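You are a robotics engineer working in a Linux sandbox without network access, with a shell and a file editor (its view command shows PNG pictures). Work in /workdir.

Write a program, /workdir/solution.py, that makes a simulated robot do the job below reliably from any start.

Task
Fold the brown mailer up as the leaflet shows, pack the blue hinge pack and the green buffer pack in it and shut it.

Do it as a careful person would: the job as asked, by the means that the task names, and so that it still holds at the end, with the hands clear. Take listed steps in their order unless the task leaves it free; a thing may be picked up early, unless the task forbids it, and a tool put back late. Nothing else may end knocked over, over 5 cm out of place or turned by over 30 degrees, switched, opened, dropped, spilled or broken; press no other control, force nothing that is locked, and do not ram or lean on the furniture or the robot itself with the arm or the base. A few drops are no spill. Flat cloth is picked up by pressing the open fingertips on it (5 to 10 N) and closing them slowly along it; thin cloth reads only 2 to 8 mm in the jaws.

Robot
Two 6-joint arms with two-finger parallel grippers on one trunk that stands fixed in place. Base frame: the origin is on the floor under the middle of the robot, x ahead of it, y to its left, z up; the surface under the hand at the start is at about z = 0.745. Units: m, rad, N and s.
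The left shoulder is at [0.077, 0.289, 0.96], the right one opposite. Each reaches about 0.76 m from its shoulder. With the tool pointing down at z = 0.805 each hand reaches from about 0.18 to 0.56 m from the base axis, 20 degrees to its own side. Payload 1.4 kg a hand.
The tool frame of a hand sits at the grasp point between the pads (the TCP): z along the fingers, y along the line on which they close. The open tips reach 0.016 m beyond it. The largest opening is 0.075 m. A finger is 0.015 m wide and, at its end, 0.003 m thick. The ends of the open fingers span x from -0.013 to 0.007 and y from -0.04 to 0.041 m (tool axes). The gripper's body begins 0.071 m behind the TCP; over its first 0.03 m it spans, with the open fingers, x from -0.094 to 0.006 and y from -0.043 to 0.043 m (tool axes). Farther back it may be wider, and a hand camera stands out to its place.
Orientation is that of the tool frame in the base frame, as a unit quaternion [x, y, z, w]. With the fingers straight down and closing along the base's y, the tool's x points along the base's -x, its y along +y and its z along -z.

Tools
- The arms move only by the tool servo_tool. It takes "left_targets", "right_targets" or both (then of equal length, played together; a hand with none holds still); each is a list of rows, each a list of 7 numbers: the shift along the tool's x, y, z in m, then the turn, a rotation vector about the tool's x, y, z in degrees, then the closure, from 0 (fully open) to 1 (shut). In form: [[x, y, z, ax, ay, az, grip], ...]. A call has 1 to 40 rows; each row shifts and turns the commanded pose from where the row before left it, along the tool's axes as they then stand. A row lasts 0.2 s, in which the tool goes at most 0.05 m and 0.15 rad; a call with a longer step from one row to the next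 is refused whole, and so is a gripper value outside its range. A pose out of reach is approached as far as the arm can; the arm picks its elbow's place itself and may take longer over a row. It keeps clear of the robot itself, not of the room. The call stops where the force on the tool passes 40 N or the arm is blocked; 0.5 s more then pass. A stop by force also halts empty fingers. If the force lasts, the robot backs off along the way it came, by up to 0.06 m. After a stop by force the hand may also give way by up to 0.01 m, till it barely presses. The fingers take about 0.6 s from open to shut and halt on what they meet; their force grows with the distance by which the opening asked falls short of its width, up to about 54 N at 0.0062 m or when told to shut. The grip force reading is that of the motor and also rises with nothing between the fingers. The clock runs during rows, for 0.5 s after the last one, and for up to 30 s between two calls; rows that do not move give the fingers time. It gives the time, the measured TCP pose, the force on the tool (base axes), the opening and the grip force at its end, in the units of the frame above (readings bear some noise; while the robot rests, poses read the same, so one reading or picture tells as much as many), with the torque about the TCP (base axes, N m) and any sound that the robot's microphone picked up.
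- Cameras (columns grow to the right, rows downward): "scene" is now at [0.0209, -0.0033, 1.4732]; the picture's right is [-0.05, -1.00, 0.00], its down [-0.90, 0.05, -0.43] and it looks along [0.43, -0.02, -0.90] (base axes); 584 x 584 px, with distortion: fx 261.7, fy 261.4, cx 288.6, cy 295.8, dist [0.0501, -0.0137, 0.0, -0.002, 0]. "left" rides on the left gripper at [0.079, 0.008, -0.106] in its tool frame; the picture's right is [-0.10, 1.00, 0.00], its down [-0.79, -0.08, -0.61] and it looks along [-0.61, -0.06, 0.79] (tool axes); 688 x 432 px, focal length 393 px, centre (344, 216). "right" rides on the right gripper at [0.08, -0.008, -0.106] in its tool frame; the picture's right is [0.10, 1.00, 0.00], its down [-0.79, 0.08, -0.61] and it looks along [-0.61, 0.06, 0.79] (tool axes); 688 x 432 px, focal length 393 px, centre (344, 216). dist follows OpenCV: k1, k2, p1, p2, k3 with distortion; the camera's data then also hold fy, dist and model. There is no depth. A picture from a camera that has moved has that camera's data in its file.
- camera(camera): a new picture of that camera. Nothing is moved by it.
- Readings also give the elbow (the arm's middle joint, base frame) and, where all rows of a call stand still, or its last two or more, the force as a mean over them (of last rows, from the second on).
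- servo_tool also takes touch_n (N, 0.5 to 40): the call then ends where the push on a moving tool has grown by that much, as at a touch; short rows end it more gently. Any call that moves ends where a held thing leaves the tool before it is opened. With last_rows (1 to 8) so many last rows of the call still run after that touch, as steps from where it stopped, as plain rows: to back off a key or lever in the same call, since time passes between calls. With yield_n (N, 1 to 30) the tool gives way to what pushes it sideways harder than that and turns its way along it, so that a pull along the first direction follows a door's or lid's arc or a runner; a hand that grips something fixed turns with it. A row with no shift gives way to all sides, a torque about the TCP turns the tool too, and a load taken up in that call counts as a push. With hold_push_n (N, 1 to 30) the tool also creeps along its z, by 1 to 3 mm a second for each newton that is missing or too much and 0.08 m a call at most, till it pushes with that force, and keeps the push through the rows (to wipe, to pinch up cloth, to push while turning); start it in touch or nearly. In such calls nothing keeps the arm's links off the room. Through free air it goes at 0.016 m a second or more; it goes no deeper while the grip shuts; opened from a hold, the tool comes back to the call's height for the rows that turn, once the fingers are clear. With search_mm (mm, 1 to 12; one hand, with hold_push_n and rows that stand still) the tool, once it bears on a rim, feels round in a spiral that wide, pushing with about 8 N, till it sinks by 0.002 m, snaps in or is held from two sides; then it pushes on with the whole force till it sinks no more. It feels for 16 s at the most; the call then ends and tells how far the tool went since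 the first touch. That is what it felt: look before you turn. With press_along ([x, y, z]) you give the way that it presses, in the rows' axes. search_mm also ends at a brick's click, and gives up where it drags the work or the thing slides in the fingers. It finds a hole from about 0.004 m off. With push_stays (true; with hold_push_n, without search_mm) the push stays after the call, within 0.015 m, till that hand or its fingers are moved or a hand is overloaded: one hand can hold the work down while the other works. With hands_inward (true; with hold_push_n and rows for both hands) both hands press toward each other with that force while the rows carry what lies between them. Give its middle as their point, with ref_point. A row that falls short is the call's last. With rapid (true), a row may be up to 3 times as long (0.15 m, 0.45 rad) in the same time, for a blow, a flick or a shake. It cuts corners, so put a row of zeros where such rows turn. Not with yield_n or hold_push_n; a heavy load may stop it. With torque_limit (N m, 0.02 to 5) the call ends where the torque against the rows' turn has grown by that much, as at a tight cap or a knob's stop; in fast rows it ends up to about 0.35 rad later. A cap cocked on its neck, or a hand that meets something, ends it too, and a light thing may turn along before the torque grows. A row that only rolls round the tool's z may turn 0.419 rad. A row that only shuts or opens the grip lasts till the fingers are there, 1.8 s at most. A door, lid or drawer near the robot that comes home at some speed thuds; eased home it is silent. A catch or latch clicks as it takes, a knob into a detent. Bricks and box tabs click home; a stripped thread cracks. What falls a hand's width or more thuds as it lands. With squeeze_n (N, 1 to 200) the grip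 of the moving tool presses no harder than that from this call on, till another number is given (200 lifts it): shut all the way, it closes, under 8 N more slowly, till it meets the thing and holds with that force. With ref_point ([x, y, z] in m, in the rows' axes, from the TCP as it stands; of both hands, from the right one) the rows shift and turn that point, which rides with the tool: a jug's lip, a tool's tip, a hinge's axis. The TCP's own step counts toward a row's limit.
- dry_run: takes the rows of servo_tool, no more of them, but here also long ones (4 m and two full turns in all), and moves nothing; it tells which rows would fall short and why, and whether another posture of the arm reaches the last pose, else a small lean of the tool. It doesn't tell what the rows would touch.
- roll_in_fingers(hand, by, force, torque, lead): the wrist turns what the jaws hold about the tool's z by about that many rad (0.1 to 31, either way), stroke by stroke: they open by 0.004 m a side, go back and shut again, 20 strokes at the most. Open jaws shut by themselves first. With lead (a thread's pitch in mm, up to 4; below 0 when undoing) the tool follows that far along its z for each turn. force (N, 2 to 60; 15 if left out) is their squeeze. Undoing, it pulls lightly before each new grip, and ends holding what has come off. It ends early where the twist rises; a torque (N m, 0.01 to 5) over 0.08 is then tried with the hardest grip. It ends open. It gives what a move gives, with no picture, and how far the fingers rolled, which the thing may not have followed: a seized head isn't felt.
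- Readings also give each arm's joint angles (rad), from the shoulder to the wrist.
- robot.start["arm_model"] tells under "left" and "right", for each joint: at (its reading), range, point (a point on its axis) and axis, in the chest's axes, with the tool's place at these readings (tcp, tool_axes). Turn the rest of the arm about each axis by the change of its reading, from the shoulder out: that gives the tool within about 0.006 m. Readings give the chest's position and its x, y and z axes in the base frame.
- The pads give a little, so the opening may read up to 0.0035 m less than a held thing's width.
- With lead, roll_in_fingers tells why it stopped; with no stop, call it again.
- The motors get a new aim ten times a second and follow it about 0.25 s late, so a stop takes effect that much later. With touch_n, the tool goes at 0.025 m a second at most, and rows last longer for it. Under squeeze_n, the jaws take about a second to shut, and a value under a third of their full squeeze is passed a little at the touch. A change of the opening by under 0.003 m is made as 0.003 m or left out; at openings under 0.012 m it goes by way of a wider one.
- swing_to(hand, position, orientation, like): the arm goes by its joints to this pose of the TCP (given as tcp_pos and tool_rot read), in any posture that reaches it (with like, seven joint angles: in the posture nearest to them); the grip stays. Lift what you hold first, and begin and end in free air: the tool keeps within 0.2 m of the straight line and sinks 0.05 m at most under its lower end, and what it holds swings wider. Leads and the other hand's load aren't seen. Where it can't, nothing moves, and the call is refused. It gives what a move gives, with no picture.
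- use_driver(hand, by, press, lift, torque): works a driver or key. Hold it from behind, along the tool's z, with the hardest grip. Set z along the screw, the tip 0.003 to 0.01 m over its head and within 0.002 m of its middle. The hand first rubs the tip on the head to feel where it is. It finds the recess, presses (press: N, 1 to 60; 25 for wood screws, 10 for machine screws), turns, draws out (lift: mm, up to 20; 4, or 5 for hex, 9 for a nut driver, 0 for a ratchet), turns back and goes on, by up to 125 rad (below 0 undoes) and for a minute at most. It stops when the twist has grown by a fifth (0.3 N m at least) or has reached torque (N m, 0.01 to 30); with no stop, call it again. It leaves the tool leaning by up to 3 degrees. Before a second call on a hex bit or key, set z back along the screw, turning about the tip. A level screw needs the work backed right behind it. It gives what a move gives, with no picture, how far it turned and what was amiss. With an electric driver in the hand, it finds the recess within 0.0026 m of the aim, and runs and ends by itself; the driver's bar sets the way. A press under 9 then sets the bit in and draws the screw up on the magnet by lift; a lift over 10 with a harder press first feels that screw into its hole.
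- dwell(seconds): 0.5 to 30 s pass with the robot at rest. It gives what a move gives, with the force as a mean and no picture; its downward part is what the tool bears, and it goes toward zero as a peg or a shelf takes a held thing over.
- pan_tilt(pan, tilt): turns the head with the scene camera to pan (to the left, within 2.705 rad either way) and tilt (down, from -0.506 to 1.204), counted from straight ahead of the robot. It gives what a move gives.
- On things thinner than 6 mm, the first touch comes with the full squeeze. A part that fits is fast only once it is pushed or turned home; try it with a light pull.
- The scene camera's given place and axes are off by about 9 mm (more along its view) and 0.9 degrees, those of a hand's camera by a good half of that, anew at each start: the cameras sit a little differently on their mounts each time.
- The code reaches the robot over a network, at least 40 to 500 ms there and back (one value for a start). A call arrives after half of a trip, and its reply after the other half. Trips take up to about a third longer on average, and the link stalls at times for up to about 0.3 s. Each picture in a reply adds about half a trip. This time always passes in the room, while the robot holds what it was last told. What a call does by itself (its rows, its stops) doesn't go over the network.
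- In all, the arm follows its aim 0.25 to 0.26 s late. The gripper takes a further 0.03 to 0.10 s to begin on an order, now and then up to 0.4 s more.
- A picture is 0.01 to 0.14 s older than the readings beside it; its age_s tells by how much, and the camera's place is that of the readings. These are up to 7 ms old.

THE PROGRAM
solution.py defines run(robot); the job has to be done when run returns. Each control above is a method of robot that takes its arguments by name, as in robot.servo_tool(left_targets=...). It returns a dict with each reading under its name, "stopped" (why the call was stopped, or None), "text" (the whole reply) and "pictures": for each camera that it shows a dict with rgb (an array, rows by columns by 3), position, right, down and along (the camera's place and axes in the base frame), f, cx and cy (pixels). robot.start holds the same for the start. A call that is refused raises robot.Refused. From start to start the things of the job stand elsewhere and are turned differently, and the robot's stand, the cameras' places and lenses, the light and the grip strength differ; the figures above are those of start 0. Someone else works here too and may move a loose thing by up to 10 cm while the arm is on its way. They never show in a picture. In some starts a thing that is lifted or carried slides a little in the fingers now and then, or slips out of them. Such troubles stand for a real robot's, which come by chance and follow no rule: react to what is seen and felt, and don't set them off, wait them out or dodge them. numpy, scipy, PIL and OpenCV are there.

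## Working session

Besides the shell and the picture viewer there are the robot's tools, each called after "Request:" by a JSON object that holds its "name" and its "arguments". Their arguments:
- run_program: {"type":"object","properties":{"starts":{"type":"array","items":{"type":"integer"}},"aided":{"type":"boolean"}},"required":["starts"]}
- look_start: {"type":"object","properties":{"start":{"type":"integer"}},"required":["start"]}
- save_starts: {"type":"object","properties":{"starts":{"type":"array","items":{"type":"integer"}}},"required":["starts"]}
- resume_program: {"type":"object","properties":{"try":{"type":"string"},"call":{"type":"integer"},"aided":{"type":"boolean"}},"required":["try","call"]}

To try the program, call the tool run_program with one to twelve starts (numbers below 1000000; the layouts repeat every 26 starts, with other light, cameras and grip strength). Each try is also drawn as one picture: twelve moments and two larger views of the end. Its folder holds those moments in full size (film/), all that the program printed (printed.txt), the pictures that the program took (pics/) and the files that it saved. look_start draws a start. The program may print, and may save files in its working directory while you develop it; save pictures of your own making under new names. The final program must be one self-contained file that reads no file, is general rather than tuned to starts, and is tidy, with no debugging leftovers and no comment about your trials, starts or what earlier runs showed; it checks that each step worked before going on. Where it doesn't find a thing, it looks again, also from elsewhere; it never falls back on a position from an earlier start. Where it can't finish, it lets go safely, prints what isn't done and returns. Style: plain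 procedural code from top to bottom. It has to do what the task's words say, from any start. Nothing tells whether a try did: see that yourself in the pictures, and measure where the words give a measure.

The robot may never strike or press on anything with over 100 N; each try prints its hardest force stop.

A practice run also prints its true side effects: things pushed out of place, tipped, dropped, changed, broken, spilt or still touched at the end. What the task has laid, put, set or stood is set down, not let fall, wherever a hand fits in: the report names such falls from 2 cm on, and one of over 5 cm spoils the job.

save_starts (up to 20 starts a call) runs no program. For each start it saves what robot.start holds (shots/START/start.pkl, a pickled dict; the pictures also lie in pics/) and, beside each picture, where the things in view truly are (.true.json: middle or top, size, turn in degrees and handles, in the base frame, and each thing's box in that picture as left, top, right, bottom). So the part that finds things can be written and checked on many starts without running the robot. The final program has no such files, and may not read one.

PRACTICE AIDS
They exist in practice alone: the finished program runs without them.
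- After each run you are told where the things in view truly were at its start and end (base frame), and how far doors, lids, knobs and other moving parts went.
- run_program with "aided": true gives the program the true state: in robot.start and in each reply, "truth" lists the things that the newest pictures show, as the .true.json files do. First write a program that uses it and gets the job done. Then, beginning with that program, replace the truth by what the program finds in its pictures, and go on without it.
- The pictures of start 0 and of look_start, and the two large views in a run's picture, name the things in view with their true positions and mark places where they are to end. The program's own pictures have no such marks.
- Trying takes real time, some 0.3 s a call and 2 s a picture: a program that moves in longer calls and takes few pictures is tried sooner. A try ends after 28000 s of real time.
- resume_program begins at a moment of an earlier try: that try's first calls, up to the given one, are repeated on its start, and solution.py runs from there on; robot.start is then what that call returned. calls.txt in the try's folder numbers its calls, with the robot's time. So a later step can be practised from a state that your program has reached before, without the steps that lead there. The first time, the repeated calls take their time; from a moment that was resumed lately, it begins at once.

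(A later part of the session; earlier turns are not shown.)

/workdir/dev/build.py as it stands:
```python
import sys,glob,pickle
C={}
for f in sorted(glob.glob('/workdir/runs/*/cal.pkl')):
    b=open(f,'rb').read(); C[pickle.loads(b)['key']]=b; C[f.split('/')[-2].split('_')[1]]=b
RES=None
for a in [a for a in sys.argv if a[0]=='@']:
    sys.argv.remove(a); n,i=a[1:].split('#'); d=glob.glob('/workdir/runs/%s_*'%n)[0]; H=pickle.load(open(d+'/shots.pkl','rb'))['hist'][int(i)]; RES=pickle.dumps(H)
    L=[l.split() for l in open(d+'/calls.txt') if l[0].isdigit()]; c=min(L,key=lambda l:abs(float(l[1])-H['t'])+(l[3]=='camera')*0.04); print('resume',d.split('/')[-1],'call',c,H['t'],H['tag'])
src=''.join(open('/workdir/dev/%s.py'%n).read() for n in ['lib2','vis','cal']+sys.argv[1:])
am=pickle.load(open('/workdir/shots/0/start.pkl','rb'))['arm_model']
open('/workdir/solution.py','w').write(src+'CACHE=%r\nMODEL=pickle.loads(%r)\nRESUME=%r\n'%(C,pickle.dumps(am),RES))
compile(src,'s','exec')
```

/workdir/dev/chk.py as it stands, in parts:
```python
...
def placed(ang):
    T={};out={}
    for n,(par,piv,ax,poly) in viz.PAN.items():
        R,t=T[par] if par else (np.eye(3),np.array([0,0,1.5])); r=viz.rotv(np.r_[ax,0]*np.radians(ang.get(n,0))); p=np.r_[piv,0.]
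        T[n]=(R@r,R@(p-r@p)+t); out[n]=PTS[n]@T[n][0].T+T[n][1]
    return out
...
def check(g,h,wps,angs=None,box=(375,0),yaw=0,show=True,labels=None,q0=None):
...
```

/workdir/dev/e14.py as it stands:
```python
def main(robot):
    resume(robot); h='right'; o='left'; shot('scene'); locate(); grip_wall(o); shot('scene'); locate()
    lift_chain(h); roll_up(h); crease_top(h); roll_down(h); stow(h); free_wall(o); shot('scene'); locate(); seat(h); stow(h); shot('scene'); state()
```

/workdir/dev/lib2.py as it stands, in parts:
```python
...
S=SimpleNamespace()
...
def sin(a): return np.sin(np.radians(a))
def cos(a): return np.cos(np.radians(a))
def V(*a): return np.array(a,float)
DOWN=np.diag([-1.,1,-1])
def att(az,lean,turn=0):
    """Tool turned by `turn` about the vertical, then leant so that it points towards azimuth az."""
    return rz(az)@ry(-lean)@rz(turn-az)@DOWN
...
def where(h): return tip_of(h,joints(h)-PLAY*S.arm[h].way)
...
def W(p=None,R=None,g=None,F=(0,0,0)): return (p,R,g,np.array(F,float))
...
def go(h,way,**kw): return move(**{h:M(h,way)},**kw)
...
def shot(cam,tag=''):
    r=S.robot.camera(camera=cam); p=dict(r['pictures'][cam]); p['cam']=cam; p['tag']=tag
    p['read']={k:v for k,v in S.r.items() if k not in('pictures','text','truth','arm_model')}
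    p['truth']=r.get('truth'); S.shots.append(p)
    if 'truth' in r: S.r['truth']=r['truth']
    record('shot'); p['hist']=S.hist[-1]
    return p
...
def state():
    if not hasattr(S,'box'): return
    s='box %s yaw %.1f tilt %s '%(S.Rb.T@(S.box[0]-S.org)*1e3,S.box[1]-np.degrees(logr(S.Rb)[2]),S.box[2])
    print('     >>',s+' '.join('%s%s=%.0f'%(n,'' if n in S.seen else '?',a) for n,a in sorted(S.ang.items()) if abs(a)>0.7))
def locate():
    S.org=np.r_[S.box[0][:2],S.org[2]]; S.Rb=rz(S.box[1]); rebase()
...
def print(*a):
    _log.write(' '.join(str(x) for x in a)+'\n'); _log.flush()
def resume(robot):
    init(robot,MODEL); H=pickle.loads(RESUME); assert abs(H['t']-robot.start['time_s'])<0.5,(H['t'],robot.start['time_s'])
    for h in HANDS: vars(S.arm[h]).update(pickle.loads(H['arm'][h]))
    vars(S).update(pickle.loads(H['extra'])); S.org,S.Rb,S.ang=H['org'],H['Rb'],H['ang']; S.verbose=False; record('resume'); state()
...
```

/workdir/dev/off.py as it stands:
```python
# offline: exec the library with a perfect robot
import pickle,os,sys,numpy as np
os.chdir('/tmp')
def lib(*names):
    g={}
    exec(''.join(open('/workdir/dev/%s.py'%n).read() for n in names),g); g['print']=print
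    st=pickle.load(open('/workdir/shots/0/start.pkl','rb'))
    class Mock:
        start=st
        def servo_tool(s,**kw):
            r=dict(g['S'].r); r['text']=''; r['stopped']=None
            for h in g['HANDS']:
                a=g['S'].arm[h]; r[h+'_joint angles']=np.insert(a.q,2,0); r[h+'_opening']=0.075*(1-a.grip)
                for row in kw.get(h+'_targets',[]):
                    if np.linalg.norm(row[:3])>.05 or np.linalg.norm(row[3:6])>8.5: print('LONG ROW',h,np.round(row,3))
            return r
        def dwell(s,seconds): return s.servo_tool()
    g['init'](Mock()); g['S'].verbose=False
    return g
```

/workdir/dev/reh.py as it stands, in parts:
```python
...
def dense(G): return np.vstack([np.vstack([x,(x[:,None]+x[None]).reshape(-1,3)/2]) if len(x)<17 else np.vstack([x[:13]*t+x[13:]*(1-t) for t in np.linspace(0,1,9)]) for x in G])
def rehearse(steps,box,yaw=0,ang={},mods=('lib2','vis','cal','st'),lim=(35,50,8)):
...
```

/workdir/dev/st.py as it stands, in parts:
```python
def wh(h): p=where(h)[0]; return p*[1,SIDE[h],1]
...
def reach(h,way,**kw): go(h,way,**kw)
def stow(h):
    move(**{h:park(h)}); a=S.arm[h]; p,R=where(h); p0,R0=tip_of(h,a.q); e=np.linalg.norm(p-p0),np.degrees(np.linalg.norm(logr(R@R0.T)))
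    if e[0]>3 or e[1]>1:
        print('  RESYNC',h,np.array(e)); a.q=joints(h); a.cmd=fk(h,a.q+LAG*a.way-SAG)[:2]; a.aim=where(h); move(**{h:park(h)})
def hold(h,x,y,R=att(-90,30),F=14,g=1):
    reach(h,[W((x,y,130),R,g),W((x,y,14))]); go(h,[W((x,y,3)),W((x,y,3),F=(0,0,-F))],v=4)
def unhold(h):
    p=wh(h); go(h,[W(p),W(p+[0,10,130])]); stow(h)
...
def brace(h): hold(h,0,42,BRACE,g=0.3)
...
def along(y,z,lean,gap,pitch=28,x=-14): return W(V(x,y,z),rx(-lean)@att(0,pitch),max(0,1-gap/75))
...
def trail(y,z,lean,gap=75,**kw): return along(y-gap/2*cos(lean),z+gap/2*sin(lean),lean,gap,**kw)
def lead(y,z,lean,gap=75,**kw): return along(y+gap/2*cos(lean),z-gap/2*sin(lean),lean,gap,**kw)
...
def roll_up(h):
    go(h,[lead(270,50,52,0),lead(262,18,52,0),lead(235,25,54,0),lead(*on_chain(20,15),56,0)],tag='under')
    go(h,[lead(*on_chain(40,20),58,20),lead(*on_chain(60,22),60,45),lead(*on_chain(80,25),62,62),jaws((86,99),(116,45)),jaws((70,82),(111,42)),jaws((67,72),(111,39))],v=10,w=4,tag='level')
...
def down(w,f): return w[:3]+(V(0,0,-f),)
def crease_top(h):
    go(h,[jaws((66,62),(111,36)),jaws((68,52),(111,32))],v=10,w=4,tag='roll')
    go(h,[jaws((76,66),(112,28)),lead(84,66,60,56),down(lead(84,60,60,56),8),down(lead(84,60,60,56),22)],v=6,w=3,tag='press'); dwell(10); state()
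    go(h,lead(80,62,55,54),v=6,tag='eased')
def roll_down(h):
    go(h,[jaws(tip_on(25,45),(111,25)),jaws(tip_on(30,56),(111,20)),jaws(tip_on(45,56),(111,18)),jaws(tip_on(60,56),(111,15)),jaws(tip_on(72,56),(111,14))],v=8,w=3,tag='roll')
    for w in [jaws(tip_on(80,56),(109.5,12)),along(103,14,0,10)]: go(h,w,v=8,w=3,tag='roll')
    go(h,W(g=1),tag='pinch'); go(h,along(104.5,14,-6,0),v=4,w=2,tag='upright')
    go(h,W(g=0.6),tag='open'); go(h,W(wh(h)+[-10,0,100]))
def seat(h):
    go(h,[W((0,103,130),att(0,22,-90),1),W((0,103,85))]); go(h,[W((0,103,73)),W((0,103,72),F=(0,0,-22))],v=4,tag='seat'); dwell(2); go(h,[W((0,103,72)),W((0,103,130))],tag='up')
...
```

View /workdir/runs/043_start2/film.png

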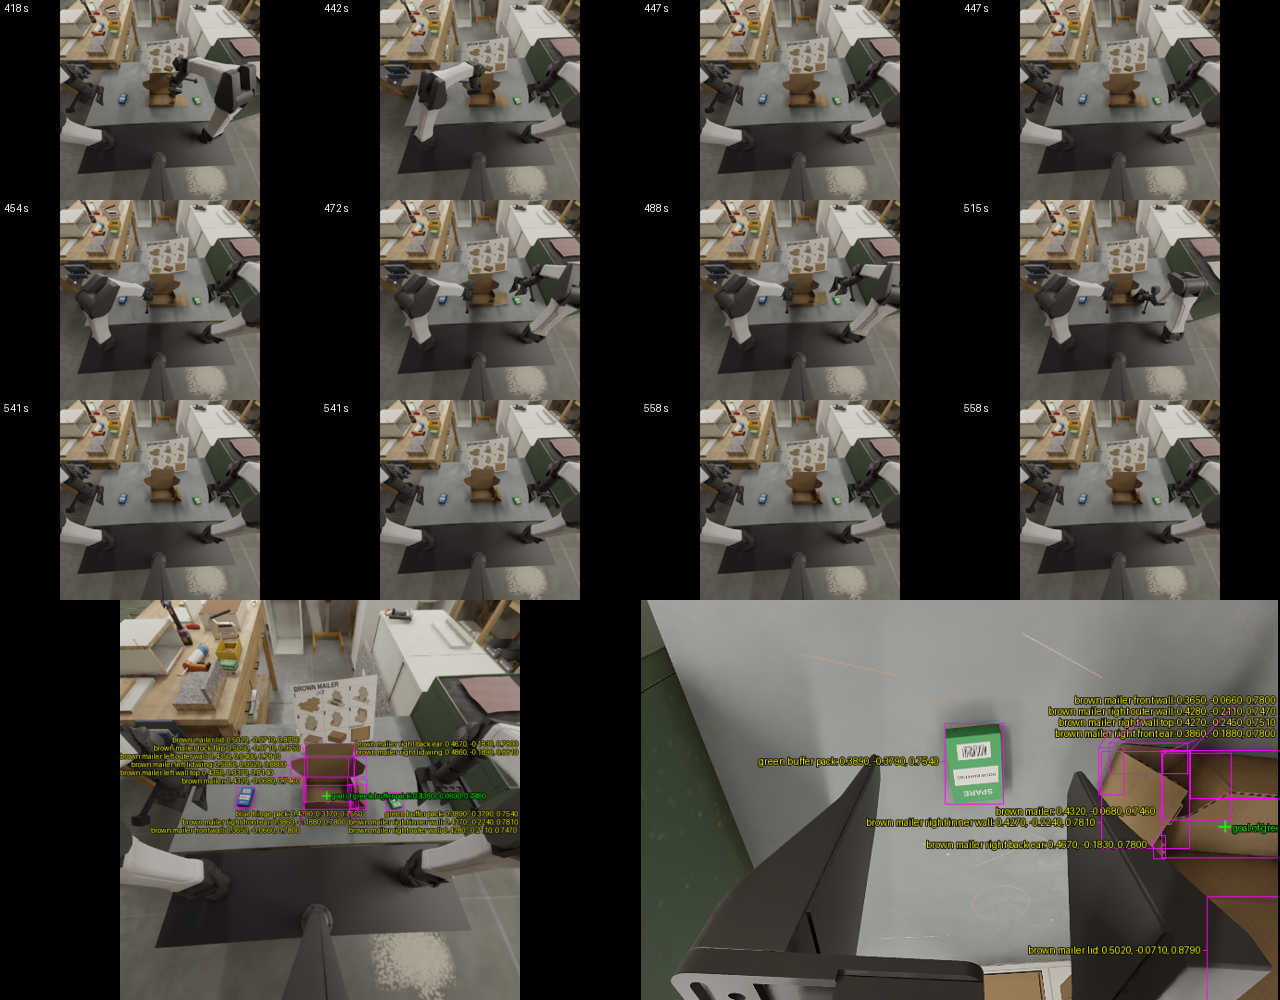

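```bash
cd /workdir; ls runs/03*/pics | head -40; python3 - <<'E'
import sys; sys.path.insert(0,'dev')
import off,pickle,glob,numpy as np,cv2
g=off.lib('lib2','vis','cal','st')
for d in sorted(glob.glob('/workdir/runs/*/cal.pkl')): print(d)
E
```

```text
runs/030_start2/pics:
000_left.json
000_left.png
000_right.json
000_right.png
000_scene.json
000_scene.png
034_scene.json
034_scene.png
039_scene.json
039_scene.png
065_scene.json
065_scene.png
089_scene.json
089_scene.png
112_scene.json
112_scene.png
173_scene.json
173_scene.png
177_scene.json
177_scene.png

runs/031_start2/pics:
000_left.json
000_left.png
000_right.json
000_right.png
000_scene.json
000_scene.png
034_scene.json
034_scene.png
039_scene.json
039_scene.png
063_scene.json
063_scene.png
083_scene.json
083_scene.png
103_scene.json
103_scene.png
130_scene.json
/workdir/runs/019_start0/cal.pkl
/workdir/runs/019_start2/cal.pkl
/workdir/runs/019_start7/cal.pkl
```

```bash
cd /workdir; ls runs/019_start2/pics/*.png | head -30; python3 - <<'E'
import cv2,glob,numpy as np
f=sorted(glob.glob('/workdir/runs/019_start2/pics/*left.png'))
ims=[cv2.imread(x) for x in (f[1],f[3],f[4],f[9])]
cv2.imwrite('/tmp/m.png',np.vstack([np.hstack(ims[:2]),np.hstack(ims[2:])]))
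E
```

```text
runs/019_start2/pics/000_left.png
runs/019_start2/pics/000_right.png
runs/019_start2/pics/000_scene.png
runs/019_start2/pics/002_scene.png
runs/019_start2/pics/004_left.png
runs/019_start2/pics/007_left.png
runs/019_start2/pics/009_left.png
runs/019_start2/pics/012_left.png
runs/019_start2/pics/014_left.png
runs/019_start2/pics/016_left.png
runs/019_start2/pics/019_left.png
runs/019_start2/pics/021_left.png
runs/019_start2/pics/024_left.png
runs/019_start2/pics/026_left.png
runs/019_start2/pics/030_right.png
runs/019_start2/pics/033_right.png
runs/019_start2/pics/035_right.png
runs/019_start2/pics/038_right.png
runs/019_start2/pics/040_right.png
runs/019_start2/pics/042_right.png
runs/019_start2/pics/045_right.png
runs/019_start2/pics/047_right.png
runs/019_start2/pics/050_right.png
runs/019_start2/pics/052_right.png
runs/019_start2/pics/059_scene.png
runs/019_start2/pics/103_scene.png
```

View /tmp/m.png

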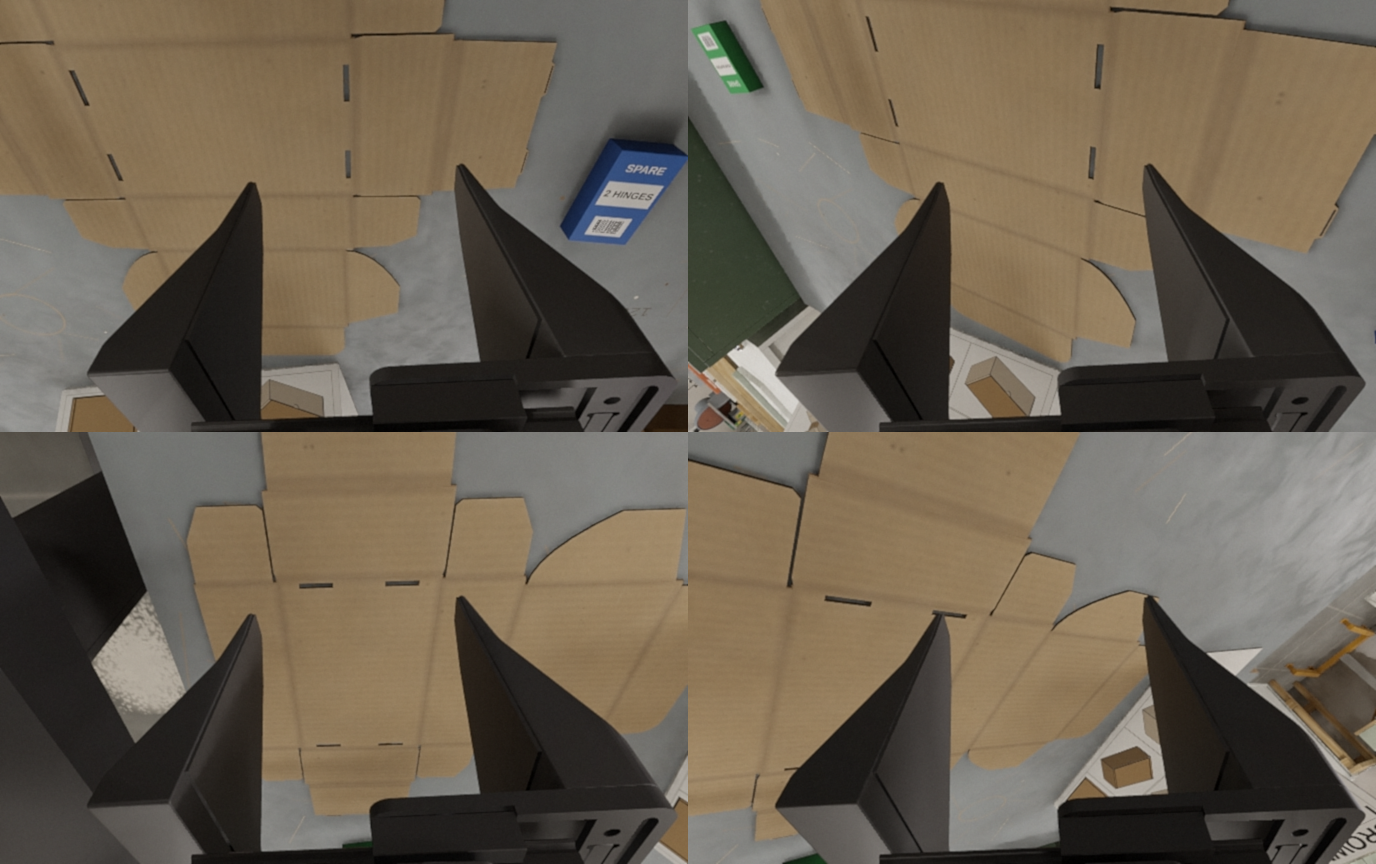

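```bash
cd /workdir; python3 - <<'E'
import re
s=open('dev/st.py').read()
# drop both old lift_chain definitions
parts=re.split(r'(?m)^(?=def |[A-Z]+=)',s)
parts=[p for p in parts if not p.startswith(('def lift_chain','def grip_wall','def free_wall','def brace','BRACE=','def dry'))]
s=''.join(parts)
s+='''def brace(h): hold(h,-42,40,DOWN,g=0.35)
def flick2(h,edge,r,top=75):
    """Catches a flat flap's free edge on a fingertip and bends the flap up, so that it stays off the table."""
    R=att(-90,20); P=lambda s,z:V(*edge,z)-V(0,s,0)+R[:,1]*-15
    reach(h,[W(P(-4,max(50,wh(h)[2]-40)),R,0.6),W(P(-4,12))]); go(h,[W(P(-4,1)),W(P(-4,1),F=(0,0,-2.5))],v=4)
    z0=wh(h)[2]-P(0,0)[2]
    go(h,[W(P(-2,z0),F=(0,0,-2)),W(P(25,z0),F=(0,0,-1.5))],v=4); dwell(1)
    go(h,W(P(r-(r-25)*cos(45),z0+r*sin(45))),v=100,rapid=True); dwell(0.5)
    print('flick',h,edge,'z0 %.1f'%z0,'err',(where(h)[0]-S.arm[h].aim[0])); state()
    go(h,[W(P(r-(r-12)*cos(a),2+(r-11)*sin(a))) for a in (55,65,top)],v=10,tag='bent'); dwell(2)
    go(h,[W(P(r-(r-10)*cos(a),2+(r-10)*sin(a))) for a in (60,45)]+[W(P(-15,55)),W(P(-25,70))],tag='free')
def strip(O,d,s=42,gap=0): return along(108+68*cos(O)+s*cos(O+d),1.5+68*sin(O)+s*sin(O+d),90-O-d,gap,pitch=25)
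def lift_chain(h):
    for k in range(5):
        flick2(h,(0,248),72)
        go(h,[trail(275,50,45,60,pitch=25),trail(266,4,55,60,pitch=25),trail(222,4,55,60,pitch=25)],v=12,tag='scoop'); go(h,W(g=1),tag='pinch')
        if S.r[h+'_opening']>0.001: break
        go(h,[W(g=0.3),trail(275,50,45,60,pitch=25)])
    go(h,[strip(*t) for t in ((15,28),(30,20),(45,15),(60,12),(80,10))],v=12,w=4,tag='raised'); dwell(5)
    go(h,[strip(*t) for t in ((60,12),(40,12))],v=12,w=4,tag='lowered'); go(h,W(g=0.6))
    go(h,[strip(40,10,95,30),lead(270,90,48,0)],tag='clear')
'''
open('dev/st.py','w').write(s)
open('dev/e14.py','w').write('''def main(robot):
    resume(robot); h='right'; o='left'; shot('scene'); locate(); brace(o); shot('scene'); locate()
    lift_chain(h); roll_up(h); crease_top(h); roll_down(h); stow(h); unhold(o); shot('scene'); locate(); seat(h); stow(h); shot('scene'); state()
''')
E
python3 - <<'E'
import sys; sys.path.insert(0,'/workdir/dev')
import off,chk,reh
g=off.lib('lib2','vis','cal','st'); W=g['W']
ang=dict(F=88,B=88,lO=90,lT=90,lI=90,lfe=90,lbe=90,rfe=70,rbe=70)
chk.check(g,'left',[W((-42,40,130),g['DOWN'],0.35),W((-42,40,3))],ang,box=(408,0))
st=g['strip']; tr=g['trail']
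A=lambda O,d:dict(ang,rO=O,rT=d)
chk.check(g,'right',[tr(275,50,45,60,pitch=25),tr(266,4,55,60,pitch=25),tr(222,4,55,60,pitch=25),st(15,28),st(45,15),st(80,10)],[A(0,16),A(0,16),A(0,16),A(15,28),A(45,15),A(80,10)],box=(408,0))
for b in ((408,0),(408,-75),(408,125),(390,125)):
  for h,o in (('left','right'),('right','left')):
    reh.rehearse("S.r=dict(S.r);brace('%s');h='%s';flick2(h,(0,248),72);go(h,[trail(275,50,45,60,pitch=25),trail(266,4,55,60,pitch=25),trail(222,4,55,60,pitch=25)]);go(h,[strip(*t) for t in ((15,28),(30,20),(45,15),(60,12),(80,10))]);go(h,[strip(40,10,95,30),lead(270,90,48,0)]);roll_up(h);crease_top(h);roll_down(h)"%(o,h),b)
E
python3 dev/build.py st e14 @042#13
```

```text
0 [-42.  40. 130.] err 0 0 q [37. 39. 73. 69. 90. 37.] z fing 130 body 213 plate 125 {'Lid': '3f3', 'Tuck': '2f3', 'lW': '10f3'}
1 [-42.  40.   3.] err 0 0 q [37. 49. 85. 46. 90. 37.] z fing 3 body 86 plate 110 {'base': '0tip', 'B': '3f3', 'Lid': '-13WRIST', 'Tuck': '-11WRIST', 'lT': '7f3', 'lI': '7f3', 'lW': '2f3'}
0 [ -14. -254.   71.] err 0 0 q [-16.  22. 131.   7.  43.   3.] z fing 46 body 91 plate 85 {}
1 [ -14. -249.   29.] err 0 0 q [-19.  36. 131.  -4.  33.   4.] z fing 0 body 33 plate 85 {}
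2 [ -14. -205.   29.] err 0 0 q [-11.  35. 137. -19.  36.  17.] z fing 0 body 33 plate 85 {'rI': '-1f1'}
3 [ -14. -204.   48.] err 0 0 q [ -7.  25. 137. -11.  45.  16.] z fing 44 body 64 plate 85 {'rI': '-2tip'}
4 [ -14. -177.   86.] err 0 0 q [  6.  11. 134.   4.  66.  19.] z fing 82 body 126 plate 85 {'rI': '-2tip'}
5 [ -14. -120.  110.] err 0 0 q [ 31.  16. 113.  30. 103.  29.] z fing 108 body 175 plate 85 {'Tuck': '5f3', 'rI': '-2tip'}
LONG ROW left [-0.  -0.  -0.   0.7 -0.3  0.   0.6]
(408, 0) roll_down roll left [-14.  97.  15.] plate 81 hands 44 table 47 ik 0 0
(408, 0) roll_down roll left [-14. 103.  14.] plate 81 hands 34 table 69 ik 0 0
(408, 0) roll_down pinch left [-14. 103.  14.] plate 81 hands 34 table 71 ik 0 0
(408, 0) roll_down upright left [-14. 104.  14.] plate 81 hands 17 table 69 ik 0 0
(408, 0) roll_down open left [-14. 104.  14.] plate 81 hands 17 table 69 ik 0 0
(408, 0) roll_down  left [-23. 105. 114.] plate 79 hands 15 table 89 ik 0 0
LONG ROW right [-0.   0.  -0.  -0.7 -0.3 -0.   0.6]
(408, 0) roll_down roll right [-14. -97.  15.] plate 81 hands 44 table 47 ik 0 0
(408, 0) roll_down roll right [ -14. -103.   14.] plate 81 hands 34 table 69 ik 0 0
(408, 0) roll_down pinch right [ -14. -103.   14.] plate 81 hands 34 table 71 ik 0 0
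(408, 0) roll_down upright right [ -14. -104.   14.] plate 81 hands 17 table 69 ik 0 0
(408, 0) roll_down open right [ -14. -104.   14.] plate 81 hands 17 table 69 ik 0 0
(408, 0) roll_down  right [ -23. -105.  114.] plate 79 hands 13 table 89 ik 0 0
LONG ROW left [-0.  -0.  -0.1  1.5 -0.7  0.3  0.6]
(408, -75) roll_down roll left [-14.  97.  15.] plate 81 hands 42 table 47 ik 0 0
(408, -75) roll_down roll left [-14. 103.  14.] plate 81 hands 34 table 69 ik 0 0
(408, -75) roll_down pinch left [-14. 103.  14.] plate 81 hands 34 table 71 ik 0 0
(408, -75) roll_down upright left [-14. 104.  14.] plate 81 hands 18 table 69 ik 0 0
(408, -75) roll_down open left [-14. 104.  14.] plate 81 hands 18 table 69 ik 0 0
(408, -75) roll_down  left [-23. 105. 114.] plate 79 hands 14 table 89 ik 0 0
LONG ROW right [-0.   0.  -0.  -0.5 -0.3  0.   0.6]
(408, -75) <module>  right [ -14. -120.  110.] plate 85 hands 44 table 49 ik 0 0
(408, -75) roll_down roll right [-14. -97.  15.] plate 81 hands 39 table 47 ik 0 0
(408, -75) roll_down roll right [ -14. -100.   13.] plate 81 hands 45 table 68 ik 0 0
(408, -75) roll_down roll right [ -14. -103.   14.] plate 81 hands 33 table 69 ik 0 0
(408, -75) roll_down pinch right [ -14. -103.   14.] plate 81 hands 33 table 71 ik 0 0
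(408, -75) roll_down upright right [ -14. -104.   14.] plate 81 hands 18 table 69 ik 0 0
(408, -75) roll_down open right [ -14. -104.   14.] plate 81 hands 18 table 69 ik 0 0
(408, -75) roll_down  right [ -24. -105.  114.] plate 79 hands 17 table 89 ik 0 0
(408, 125) reach  right [-42. -40.  14.] plate 110 hands 177 table 97 ik 0 4
LONG ROW left [-0.  -0.  -0.   0.4 -0.3 -0.1  0.6]
(408, 125) <module>  left [-14. 120. 110.] plate 90 hands 41 table 49 ik 0 0
(408, 125) crease_top roll left [-14.  90.  42.] plate 81 hands 48 table 86 ik 0 0
(408, 125) roll_down roll left [-14.  97.  15.] plate 81 hands 35 table 47 ik 0 0
(408, 125) roll_down roll left [-14. 100.  13.] plate 81 hands 41 table 68 ik 0 0
(408, 125) roll_down roll left [-14. 103.  14.] plate 81 hands 32 table 69 ik 0 0
(408, 125) roll_down pinch left [-14. 103.  14.] plate 81 hands 32 table 71 ik 0 0
(408, 125) roll_down upright left [-14. 104.  14.] plate 81 hands 18 table 69 ik 0 0
(408, 125) roll_down open left [-14. 104.  14.] plate 81 hands 18 table 69 ik 0 0
(408, 125) roll_down  left [-24. 105. 114.] plate 79 hands 13 table 89 ik 0 0
LONG ROW right [-0.   0.  -0.1 -1.9 -0.9 -0.4  0.6]
(408, 125) <module>  right [ -14. -120.  110.] plate 85 hands 45 table 49 ik 0 0
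(408, 125) roll_down roll right [-14. -97.  15.] plate 81 hands 42 table 47 ik 0 0
(408, 125) roll_down roll right [ -14. -103.   14.] plate 81 hands 32 table 69 ik 0 0
(408, 125) roll_down pinch right [ -14. -103.   14.] plate 81 hands 32 table 71 ik 0 0
(408, 125) roll_down upright right [ -14. -104.   14.] plate 81 hands 17 table 69 ik 0 0
(408, 125) roll_down open right [ -14. -104.   14.] plate 81 hands 17 table 69 ik 0 0
(408, 125) roll_down  right [ -23. -105.  114.] plate 79 hands 14 table 89 ik 0 0
LONG ROW left [-0.  -0.  -0.   0.4 -0.3 -0.1  0.6]
(390, 125) <module>  left [-14. 120. 110.] plate 73 hands 40 table 49 ik 0 0
(390, 125) crease_top roll left [-14.  90.  42.] plate 63 hands 46 table 86 ik 0 0
(390, 125) roll_down roll left [-14.  97.  15.] plate 63 hands 32 table 47 ik 0 0
(390, 125) roll_down roll left [-14. 100.  13.] plate 63 hands 39 table 68 ik 0 0
(390, 125) roll_down roll left [-14. 103.  14.] plate 63 hands 30 table 69 ik 0 0
(390, 125) roll_down pinch left [-14. 103.  14.] plate 63 hands 30 table 71 ik 0 0
(390, 125) roll_down upright left [-14. 104.  14.] plate 63 hands 16 table 69 ik 0 0
(390, 125) roll_down open left [-14. 104.  14.] plate 63 hands 16 table 69 ik 0 0
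(390, 125) roll_down  left [-24. 105. 114.] plate 61 hands 10 table 89 ik 0 0
LONG ROW right [-0.   0.  -0.1 -1.9 -0.7 -0.3  0.6]
(390, 125) <module>  right [ -14. -120.  110.] plate 67 hands 44 table 49 ik 0 0
(390, 125) roll_down roll right [-14. -97.  15.] plate 63 hands 42 table 47 ik 0 0
(390, 125) roll_down roll right [ -14. -103.   14.] plate 63 hands 32 table 69 ik 0 0
(390, 125) roll_down pinch right [ -14. -103.   14.] plate 63 hands 32 table 71 ik 0 0
(390, 125) roll_down upright right [ -14. -104.   14.] plate 63 hands 18 table 69 ik 0 0
(390, 125) roll_down open right [ -14. -104.   14.] plate 63 hands 18 table 69 ik 0 0
(390, 125) roll_down  right [ -23. -105.  114.] plate 61 hands 14 table 89 ik 0 0
resume 042_start2 call ['172', '446.9', 's', 'servo_tool'] 446.9 
```

```bash
cd /workdir; cat > dev/br.py <<'E'
import sys; sys.path.insert(0,'/workdir/dev')
import off,chk,reh,numpy as np,itertools
from scipy.spatial import ConvexHull,cKDTree
g=off.lib('lib2','vis','cal','st'); S=g['S']; att=g['att']
P=np.vstack([p[::2] for a in (dict(F=93,B=91,lO=90,lT=90,lI=90,lfe=90,lbe=90,rfe=90,rbe=90),) for n,p in chk.placed(a).items() if n not in('base','rO','rT','rI')])
def G(h,w,op,box):
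    S.org=np.array([*box,745])/1e3; S.Rb=np.eye(3); p,R,_,_=g['M'](h,w); q,e=g['solve'](h,np.array(p,float),R,g['QMID'].copy()); q,e=g['solve'](h,np.array(p,float),R,q); return chk.parts(g,h,np.array(p,float),R,op,q),e
boxes=((408,-75),(408,25),(408,125))
oth={b:cKDTree(np.vstack([reh.dense(G('right',w,op,b)[0]) for w,op in ((g['along'](104.5,14,-6,0),30),(g['strip'](80,10),0))])) for b in boxes}
res=[]
for az,lean,x,y,op in itertools.product((-15,-30,-45,-60,-75),(15,22,30),(-25,-10,5),(25,35,45),(30,)):
    c=h=999; E=0
    for b in boxes:
        A,e=G('left',g['W']((x,y,3),att(az,lean,az)),op,b); E=max(E,*e)
        for a in A:
            Eq=ConvexHull(a).equations; c=min(c,(P@Eq[:,:3].T+Eq[:,3]).max(1).min()-1.5)
        h=min(h,oth[b].query(reh.dense(A))[0].min())
    res.append((min(c,h-25)-E*3,az,lean,x,y,round(c),round(h),round(E)))
for r in sorted(res)[::-1][:12]: print(r)
E
time python3 dev/br.py
```

```text
(np.float64(-4.235109461740557), -60, 30, -10, 35, -4, 22, 0)
(np.float64(-4.295308414637264), -45, 30, 5, 45, -4, 30, 0)
(np.float64(-5.28431251845472), -60, 30, -10, 45, -5, 32, 0)
(np.float64(-5.435793215199298), -75, 30, -10, 25, -5, 21, 0)
(np.float64(-5.616280819924837), -45, 30, -10, 45, -6, 28, 0)
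(np.float64(-5.817088875374081), -75, 30, -10, 35, -6, 31, 0)
(np.float64(-5.9579810472793175), -75, 30, -10, 45, -6, 40, 0)
(np.float64(-6.117005627880106), -30, 30, 5, 45, -3, 19, 0)
(np.float64(-6.121564570154437), -45, 30, 5, 35, -1, 19, 0)
(np.float64(-6.323843872294616), -60, 22, -10, 45, -6, 19, 0)
(np.float64(-6.755946082319403), -60, 30, 5, 35, -7, 24, 0)
(np.float64(-6.8517806077404035), -45, 30, -10, 35, -7, 18, 0)
real	0m11.419s
user	0m20.024s
sys	0m2.417s
```

```bash
cd /workdir; python3 - <<'E'
s=open('dev/br.py').read()
s=s[:s.index('res=[]')]+'''res=[]
for az,lean,turn,x,y in itertools.product((-30,-50,-70,-90),(15,25,35),(-110,-90,-70,-45,-20,0,20),(-30,-15,0),(20,35,50,65)):
    c=h=999; E=0
    for b in boxes:
        A,e=G('left',g['W']((x,y,3),att(az,lean,turn)),0,b); E=max(E,*e)
        for a in A:
            Eq=ConvexHull(a).equations; c=min(c,(P@Eq[:,:3].T+Eq[:,3]).max(1).min()-1.5)
        if c<0: break
        h=min(h,oth[b].query(reh.dense(A))[0].min())
    res.append((round(min(c,h-25)-E*3),az,lean,turn,x,y,round(c),round(h),round(E)))
for r in sorted(res)[::-1][:16]: print(r)
'''
open('dev/br.py','w').write(s)
E
time python3 dev/br.py
```

```text
(2, -50, 25, 0, -30, 20, 2, 27, 0)
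(1, -50, 25, -45, -15, 50, 2, 26, 0)
(1, -70, 25, -90, -15, 50, 1, 27, 0)
(0, -50, 25, 0, -15, 20, 0, 999, 0)
(0, -50, 25, -70, 0, 50, 0, 999, 0)
(0, -50, 25, -70, 0, 35, 0, 999, 0)
(0, -70, 25, -90, 0, 50, 0, 29, 0)
(0, -70, 25, -90, -15, 35, 0, 999, 0)
(0, -70, 15, -70, -30, 50, 0, 999, 0)
(-1, -30, 25, 20, 0, 35, -1, 999, 0)
(-1, -30, 25, 20, 0, 20, -1, 999, 0)
(-1, -30, 25, 0, 0, 35, -1, 999, 0)
(-1, -30, 25, 0, 0, 20, -1, 999, 0)
(-1, -30, 25, -20, 0, 50, -1, 999, 0)
(-1, -30, 15, 0, -30, 65, -1, 999, 0)
(-1, -30, 15, -20, -30, 65, -1, 999, 0)
real	0m26.309s
user	0m45.011s
sys	0m6.773s
```

```bash
cd /workdir; python3 - <<'E'
s=open('dev/st.py').read()
s=s.replace("def brace(h): hold(h,-42,40,DOWN,g=0.35)\n","""def brace(h): hold(h,0,42,att(-90,30,-90),g=0.3)
def grip_wall(h):
    reach(h,[along(104.5,130,0,30),along(104.5,45,0,30)]); go(h,W(g=1),tag='wall'); go(h,down(along(104.5,45,0,0),14),v=4,tag='held')
def free_wall(h):
    p=wh(h); go(h,W(p)); go(h,W(g=0.6)); go(h,W(p+[-20,0,100])); stow(h)
""")
open('dev/st.py','w').write(s)
open('dev/e14.py','w').write('''def main(robot):
    resume(robot); h='right'; o='left'; shot('scene'); locate(); grip_wall(o); shot('scene'); locate()
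    lift_chain(h); roll_up(h); crease_top(h); roll_down(h); stow(h); free_wall(o); shot('scene'); locate(); seat(h); stow(h); shot('scene'); state()
''')
E
python3 dev/build.py st e14 @042#13
```

```text
resume 042_start2 call ['172', '446.9', 's', 'servo_tool'] 446.9 
```

Request:
{"name": "resume_program", "arguments": {"try": "042_start2", "call": 172, "aided": true}}

```text
start 2: the program ran to its end; ended at 557 s after 46 calls; force stops 0; side effects: none; picture: runs/044_start2/film.png
truly, at the start (base frame, m): brown mailer middle [0.375, -0.025, 0.746], turned -90.0 degrees; blue hinge pack middle [0.44, 0.312, 0.755], turned 83.0 degrees; brown mailer inside top [0.379, -0.025, 0.748], turned -90.0 degrees; green buffer pack middle [0.389, -0.379, 0.754], turned -79.0 degrees; brown mailer left front ear middle [0.276, 0.11, 0.746], turned to -0.0 degrees (shut 90.0, open 0.0); brown mailer right front ear middle [0.276, -0.16, 0.746], turned to -0.0 degrees (shut 90.0, open 0.0); brown mailer front wall middle [0.275, -0.025, 0.746], turned to 0.0 degrees (shut 90.0, open 0.0); brown mailer left outer wall middle [0.375, 0.117, 0.746], turned to 0.0 degrees (shut 90.0, open 0.0); brown mailer right outer wall middle [0.375, -0.167, 0.746], turned to 0.0 degrees (shut 90.0, open 0.0); brown mailer right wall top middle [0.375, -0.205, 0.746], turned to 0.0 degrees (shut 90.0, open 0.0); brown mailer left wall top middle [0.375, 0.155, 0.746], turned to 0.0 degrees (shut 90.0, open 0.0); brown mailer right inner wall middle [0.375, -0.242, 0.746], turned to 0.0 degrees (shut 90.0, open 0.0); brown mailer left inner wall middle [0.375, 0.192, 0.746], turned to 0.0 degrees (shut 90.0, open 0.0); brown mailer right back ear middle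 [0.474, -0.16, 0.746], turned to 0.0 degrees (shut 90.0, open 0.0); brown mailer left back ear middle [0.474, 0.11, 0.746], turned to 0.0 degrees (shut 90.0, open 0.0); brown mailer back wall middle [0.476, -0.025, 0.746], turned to -0.0 degrees (shut 90.0, open 0.0)
truly, at the end (base frame, m): brown mailer middle [0.405, -0.034, 0.746], turned -91.0 degrees; blue hinge pack middle [0.439, 0.317, 0.755], turned 82.0 degrees; brown mailer inside top [0.409, -0.034, 0.748], turned -91.0 degrees; green buffer pack middle [0.394, -0.339, 0.754], turned -80.0 degrees; brown mailer right inner wall middle [0.401, -0.188, 0.784], turned to 35.5 degrees (shut 90.0, open 0.0); brown mailer right wall top middle [0.401, -0.21, 0.755], turned to 90.8 degrees (shut 90.0, open 0.0); brown mailer right front ear middle [0.366, -0.146, 0.779], turned to 75.9 degrees (shut 90.0, open 0.0); brown mailer right lid wing middle [0.473, -0.159, 0.881], turned to 0.0 degrees (shut 90.0, open 0.0); brown mailer right outer wall middle [0.402, -0.177, 0.749], turned to 4.3 degrees (shut 90.0, open 0.0); brown mailer right back ear middle [0.441, -0.148, 0.78], turned to 74.5 degrees (shut 90.0, open 0.0); brown mailer left lid wing middle [0.48, 0.086, 0.88], turned to -1.4 degrees (shut 90.0, open 0.0); brown mailer left wall top middle [0.408, 0.071, 0.815], turned to 88.1 degrees (shut 90.0, open 0.0); brown mailer left front ear middle [0.372, 0.072, 0.779], turned to 89.6 degrees (shut 90.0, open 0.0); brown mailer left outer wall middle [0.408, 0.074, 0.781], turned to 89.6 degrees (shut 90.0, open 0.0); brown mailer left inner wall middle [0.408, 0.067, 0.781], turned to 91.3 degrees (shut 90.0, open 0.0); brown mailer left back ear middle [0.445, 0.07, 0.78], turned to 89.6 degrees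 (shut 90.0, open 0.0)
truly, parts that move: brown mailer left front ear turns from 90 (shut) to 0 (open) degrees: -0 at the start, -0 to 90 on the way, 89.6 at the end; brown mailer right front ear turns from 90 (shut) to 0 (open) degrees: -0 at the start, -0 to 113 on the way, 75.9 at the end; brown mailer front wall turns from 90 (shut) to 0 (open) degrees: 0 at the start, 0 to 91.2 on the way, 91.1 at the end; brown mailer left outer wall turns from 90 (shut) to 0 (open) degrees: 0 at the start, 0 to 90.4 on the way, 89.6 at the end; brown mailer right outer wall turns from 90 (shut) to 0 (open) degrees: 0 at the start, -0.7 to 18.9 on the way, 4.3 at the end; brown mailer right wall top turns from 90 (shut) to 0 (open) degrees: 0 at the start, 0 to 152.5 on the way, 90.8 at the end; brown mailer left wall top turns from 90 (shut) to 0 (open) degrees: 0 at the start, 0 to 94.3 on the way, 88.1 at the end; brown mailer right inner wall turns from 90 (shut) to 0 (open) degrees: 0 at the start, 0 to 70.9 on the way, 35.5 at the end
```

```bash
cd /workdir; dev/l.sh
```

```text
== /workdir/runs/044_start2
#3 wall t=453 l at [-16 105 44] err [-2 0 -1] 0 F [0 -1 2] op 9 | box=0 0 1 0 0
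#4 held t=454 l at [-18 105 43] err [-4 1 -2] 0 F [1 -1 16] op 9
flick right (0 248) z0 1.5 err [-0.4 -22.6 -3.7] | box=1 2 0 0 0 rI=14 rO=7 rT=14
#12 bent t=467 r at [0 -198 66] err [0 -20 0] 5 F [0 -5 2] op 30 | rI=19 rO=0 rT=40
#14 free t=471 r at [-2 -261 72] err [-2 -2 -3] 1 F [0 0 -0] op 30 | box=1 2 1 0 0 rI=6 rT=18
#15 scoop t=475 r at [-13 -204 32] err [1 0 3] 1 F [1 -1 0] op 60 | box=1 2 0 0 0
#16 pinch t=476 r at [-13 -206 30] err [1 -1 2] 0 F [0 -2 0] op 2 | box=1 2 1 0 0 rO=7 rT=22
#17 raised t=480 r at [-17 -163 97] err [-3 -43 -14] 10 F [-2 -9 -7] op 2 | box=-1 -1 17 -1 8 lI=86 lT=94 rI=13 rO=14 rT=65
#19 lowered t=488 r at [-17 -194 69] err [-3 -8 -9] 3 F [0 0 -0] op 2 | F=86 box=0 -2 7 -1 3 lI=92 lT=89 rI=4 rO=18 rT=29 rbe=72 rfe=72
#21 clear t=491 r at [-15 -270 87] err [-1 0 -3] 1 F [-1 1 1] op 0 | box=0 -2 4 -1 2 rI=7 rO=5 rT=35
#22 under t=494 r at [-16 -204 43] err [-2 0 -1] 0 F [0 -1 -1] op 0 | box=0 -2 4 0 2 rO=7
#23 level t=498 r at [4 -108 65] err [18 -19 10] 6 F [-4 -8 7] op 56 | F=88 box=5 10 0 3 0 rI=9 rO=19 rT=118 rbe=84 rfe=84
#24 roll t=500 r at [-2 -94 47] err [12 -5 5] 3 F [0 -2 2] op 47 | rI=14 rO=7 rT=136 rbe=90 rfe=90
#25 press t=504 r at [-11 -104 26] err [3 -6 -9] 3 F [-1 0 23] op 55 | rI=28 rO=0 rT=152 rbe=110 rfe=110 | box=5 10 0 2 0
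#27 eased t=517 r at [-8 -102 34] err [6 -6 -6] 2 F [2 -2 -5] op 54 | box=4 9 1 2 0 rI=25 rO=4 rbe=113 rfe=113
#28 roll t=521 r at [-14 -89 18] err [0 7 3] 2 F [0 0 3] op 29 | box=3 9 1 2 0 rO=0 rT=148 rbe=105 rfe=104
#29 roll t=522 r at [-13 -87 18] err [1 12 5] 3 F [0 4 3] op 20 | box=3 9 0 2 0 rI=32 rT=142 rbe=102 rfe=101
#30 roll t=524 r at [-12 -88 18] err [2 15 4] 4 F [0 2 -0] op 10 | box=3 8 1 2 0
#31 pinch t=525 r at [-12 -95 18] err [2 8 4] 3 F [-1 1 4] op 2 | box=3 8 0 1 0 rI=68 rT=108 rbe=93 rfe=93
#32 upright t=526 r at [-12 -94 18] err [2 10 4] 4 F [-1 -3 4] op 3 | box=3 8 1 1 0 rI=71 rT=105
#33 open t=527 r at [-12 -100 16] err [2 4 2] 1 F [-1 -1 1] op 30 | box=3 8 0 1 0 rI=56 rO=2 rT=120 rbe=98 rfe=98
#42 seat t=548 r at [-20 -106 55] err [-20 -2 -17] 4 F [1 -2 20] op 0 | F=91 Lid=0 box=-1 -0 0 0 0 rI=36 rO=4 rT=91 rbe=74
#44 up t=553 r at [-3 -102 130] err [-3 1 -0] 1 F [-1 -1 -1] op 0 | box=-1 2 0 0 0 rfe=76
```

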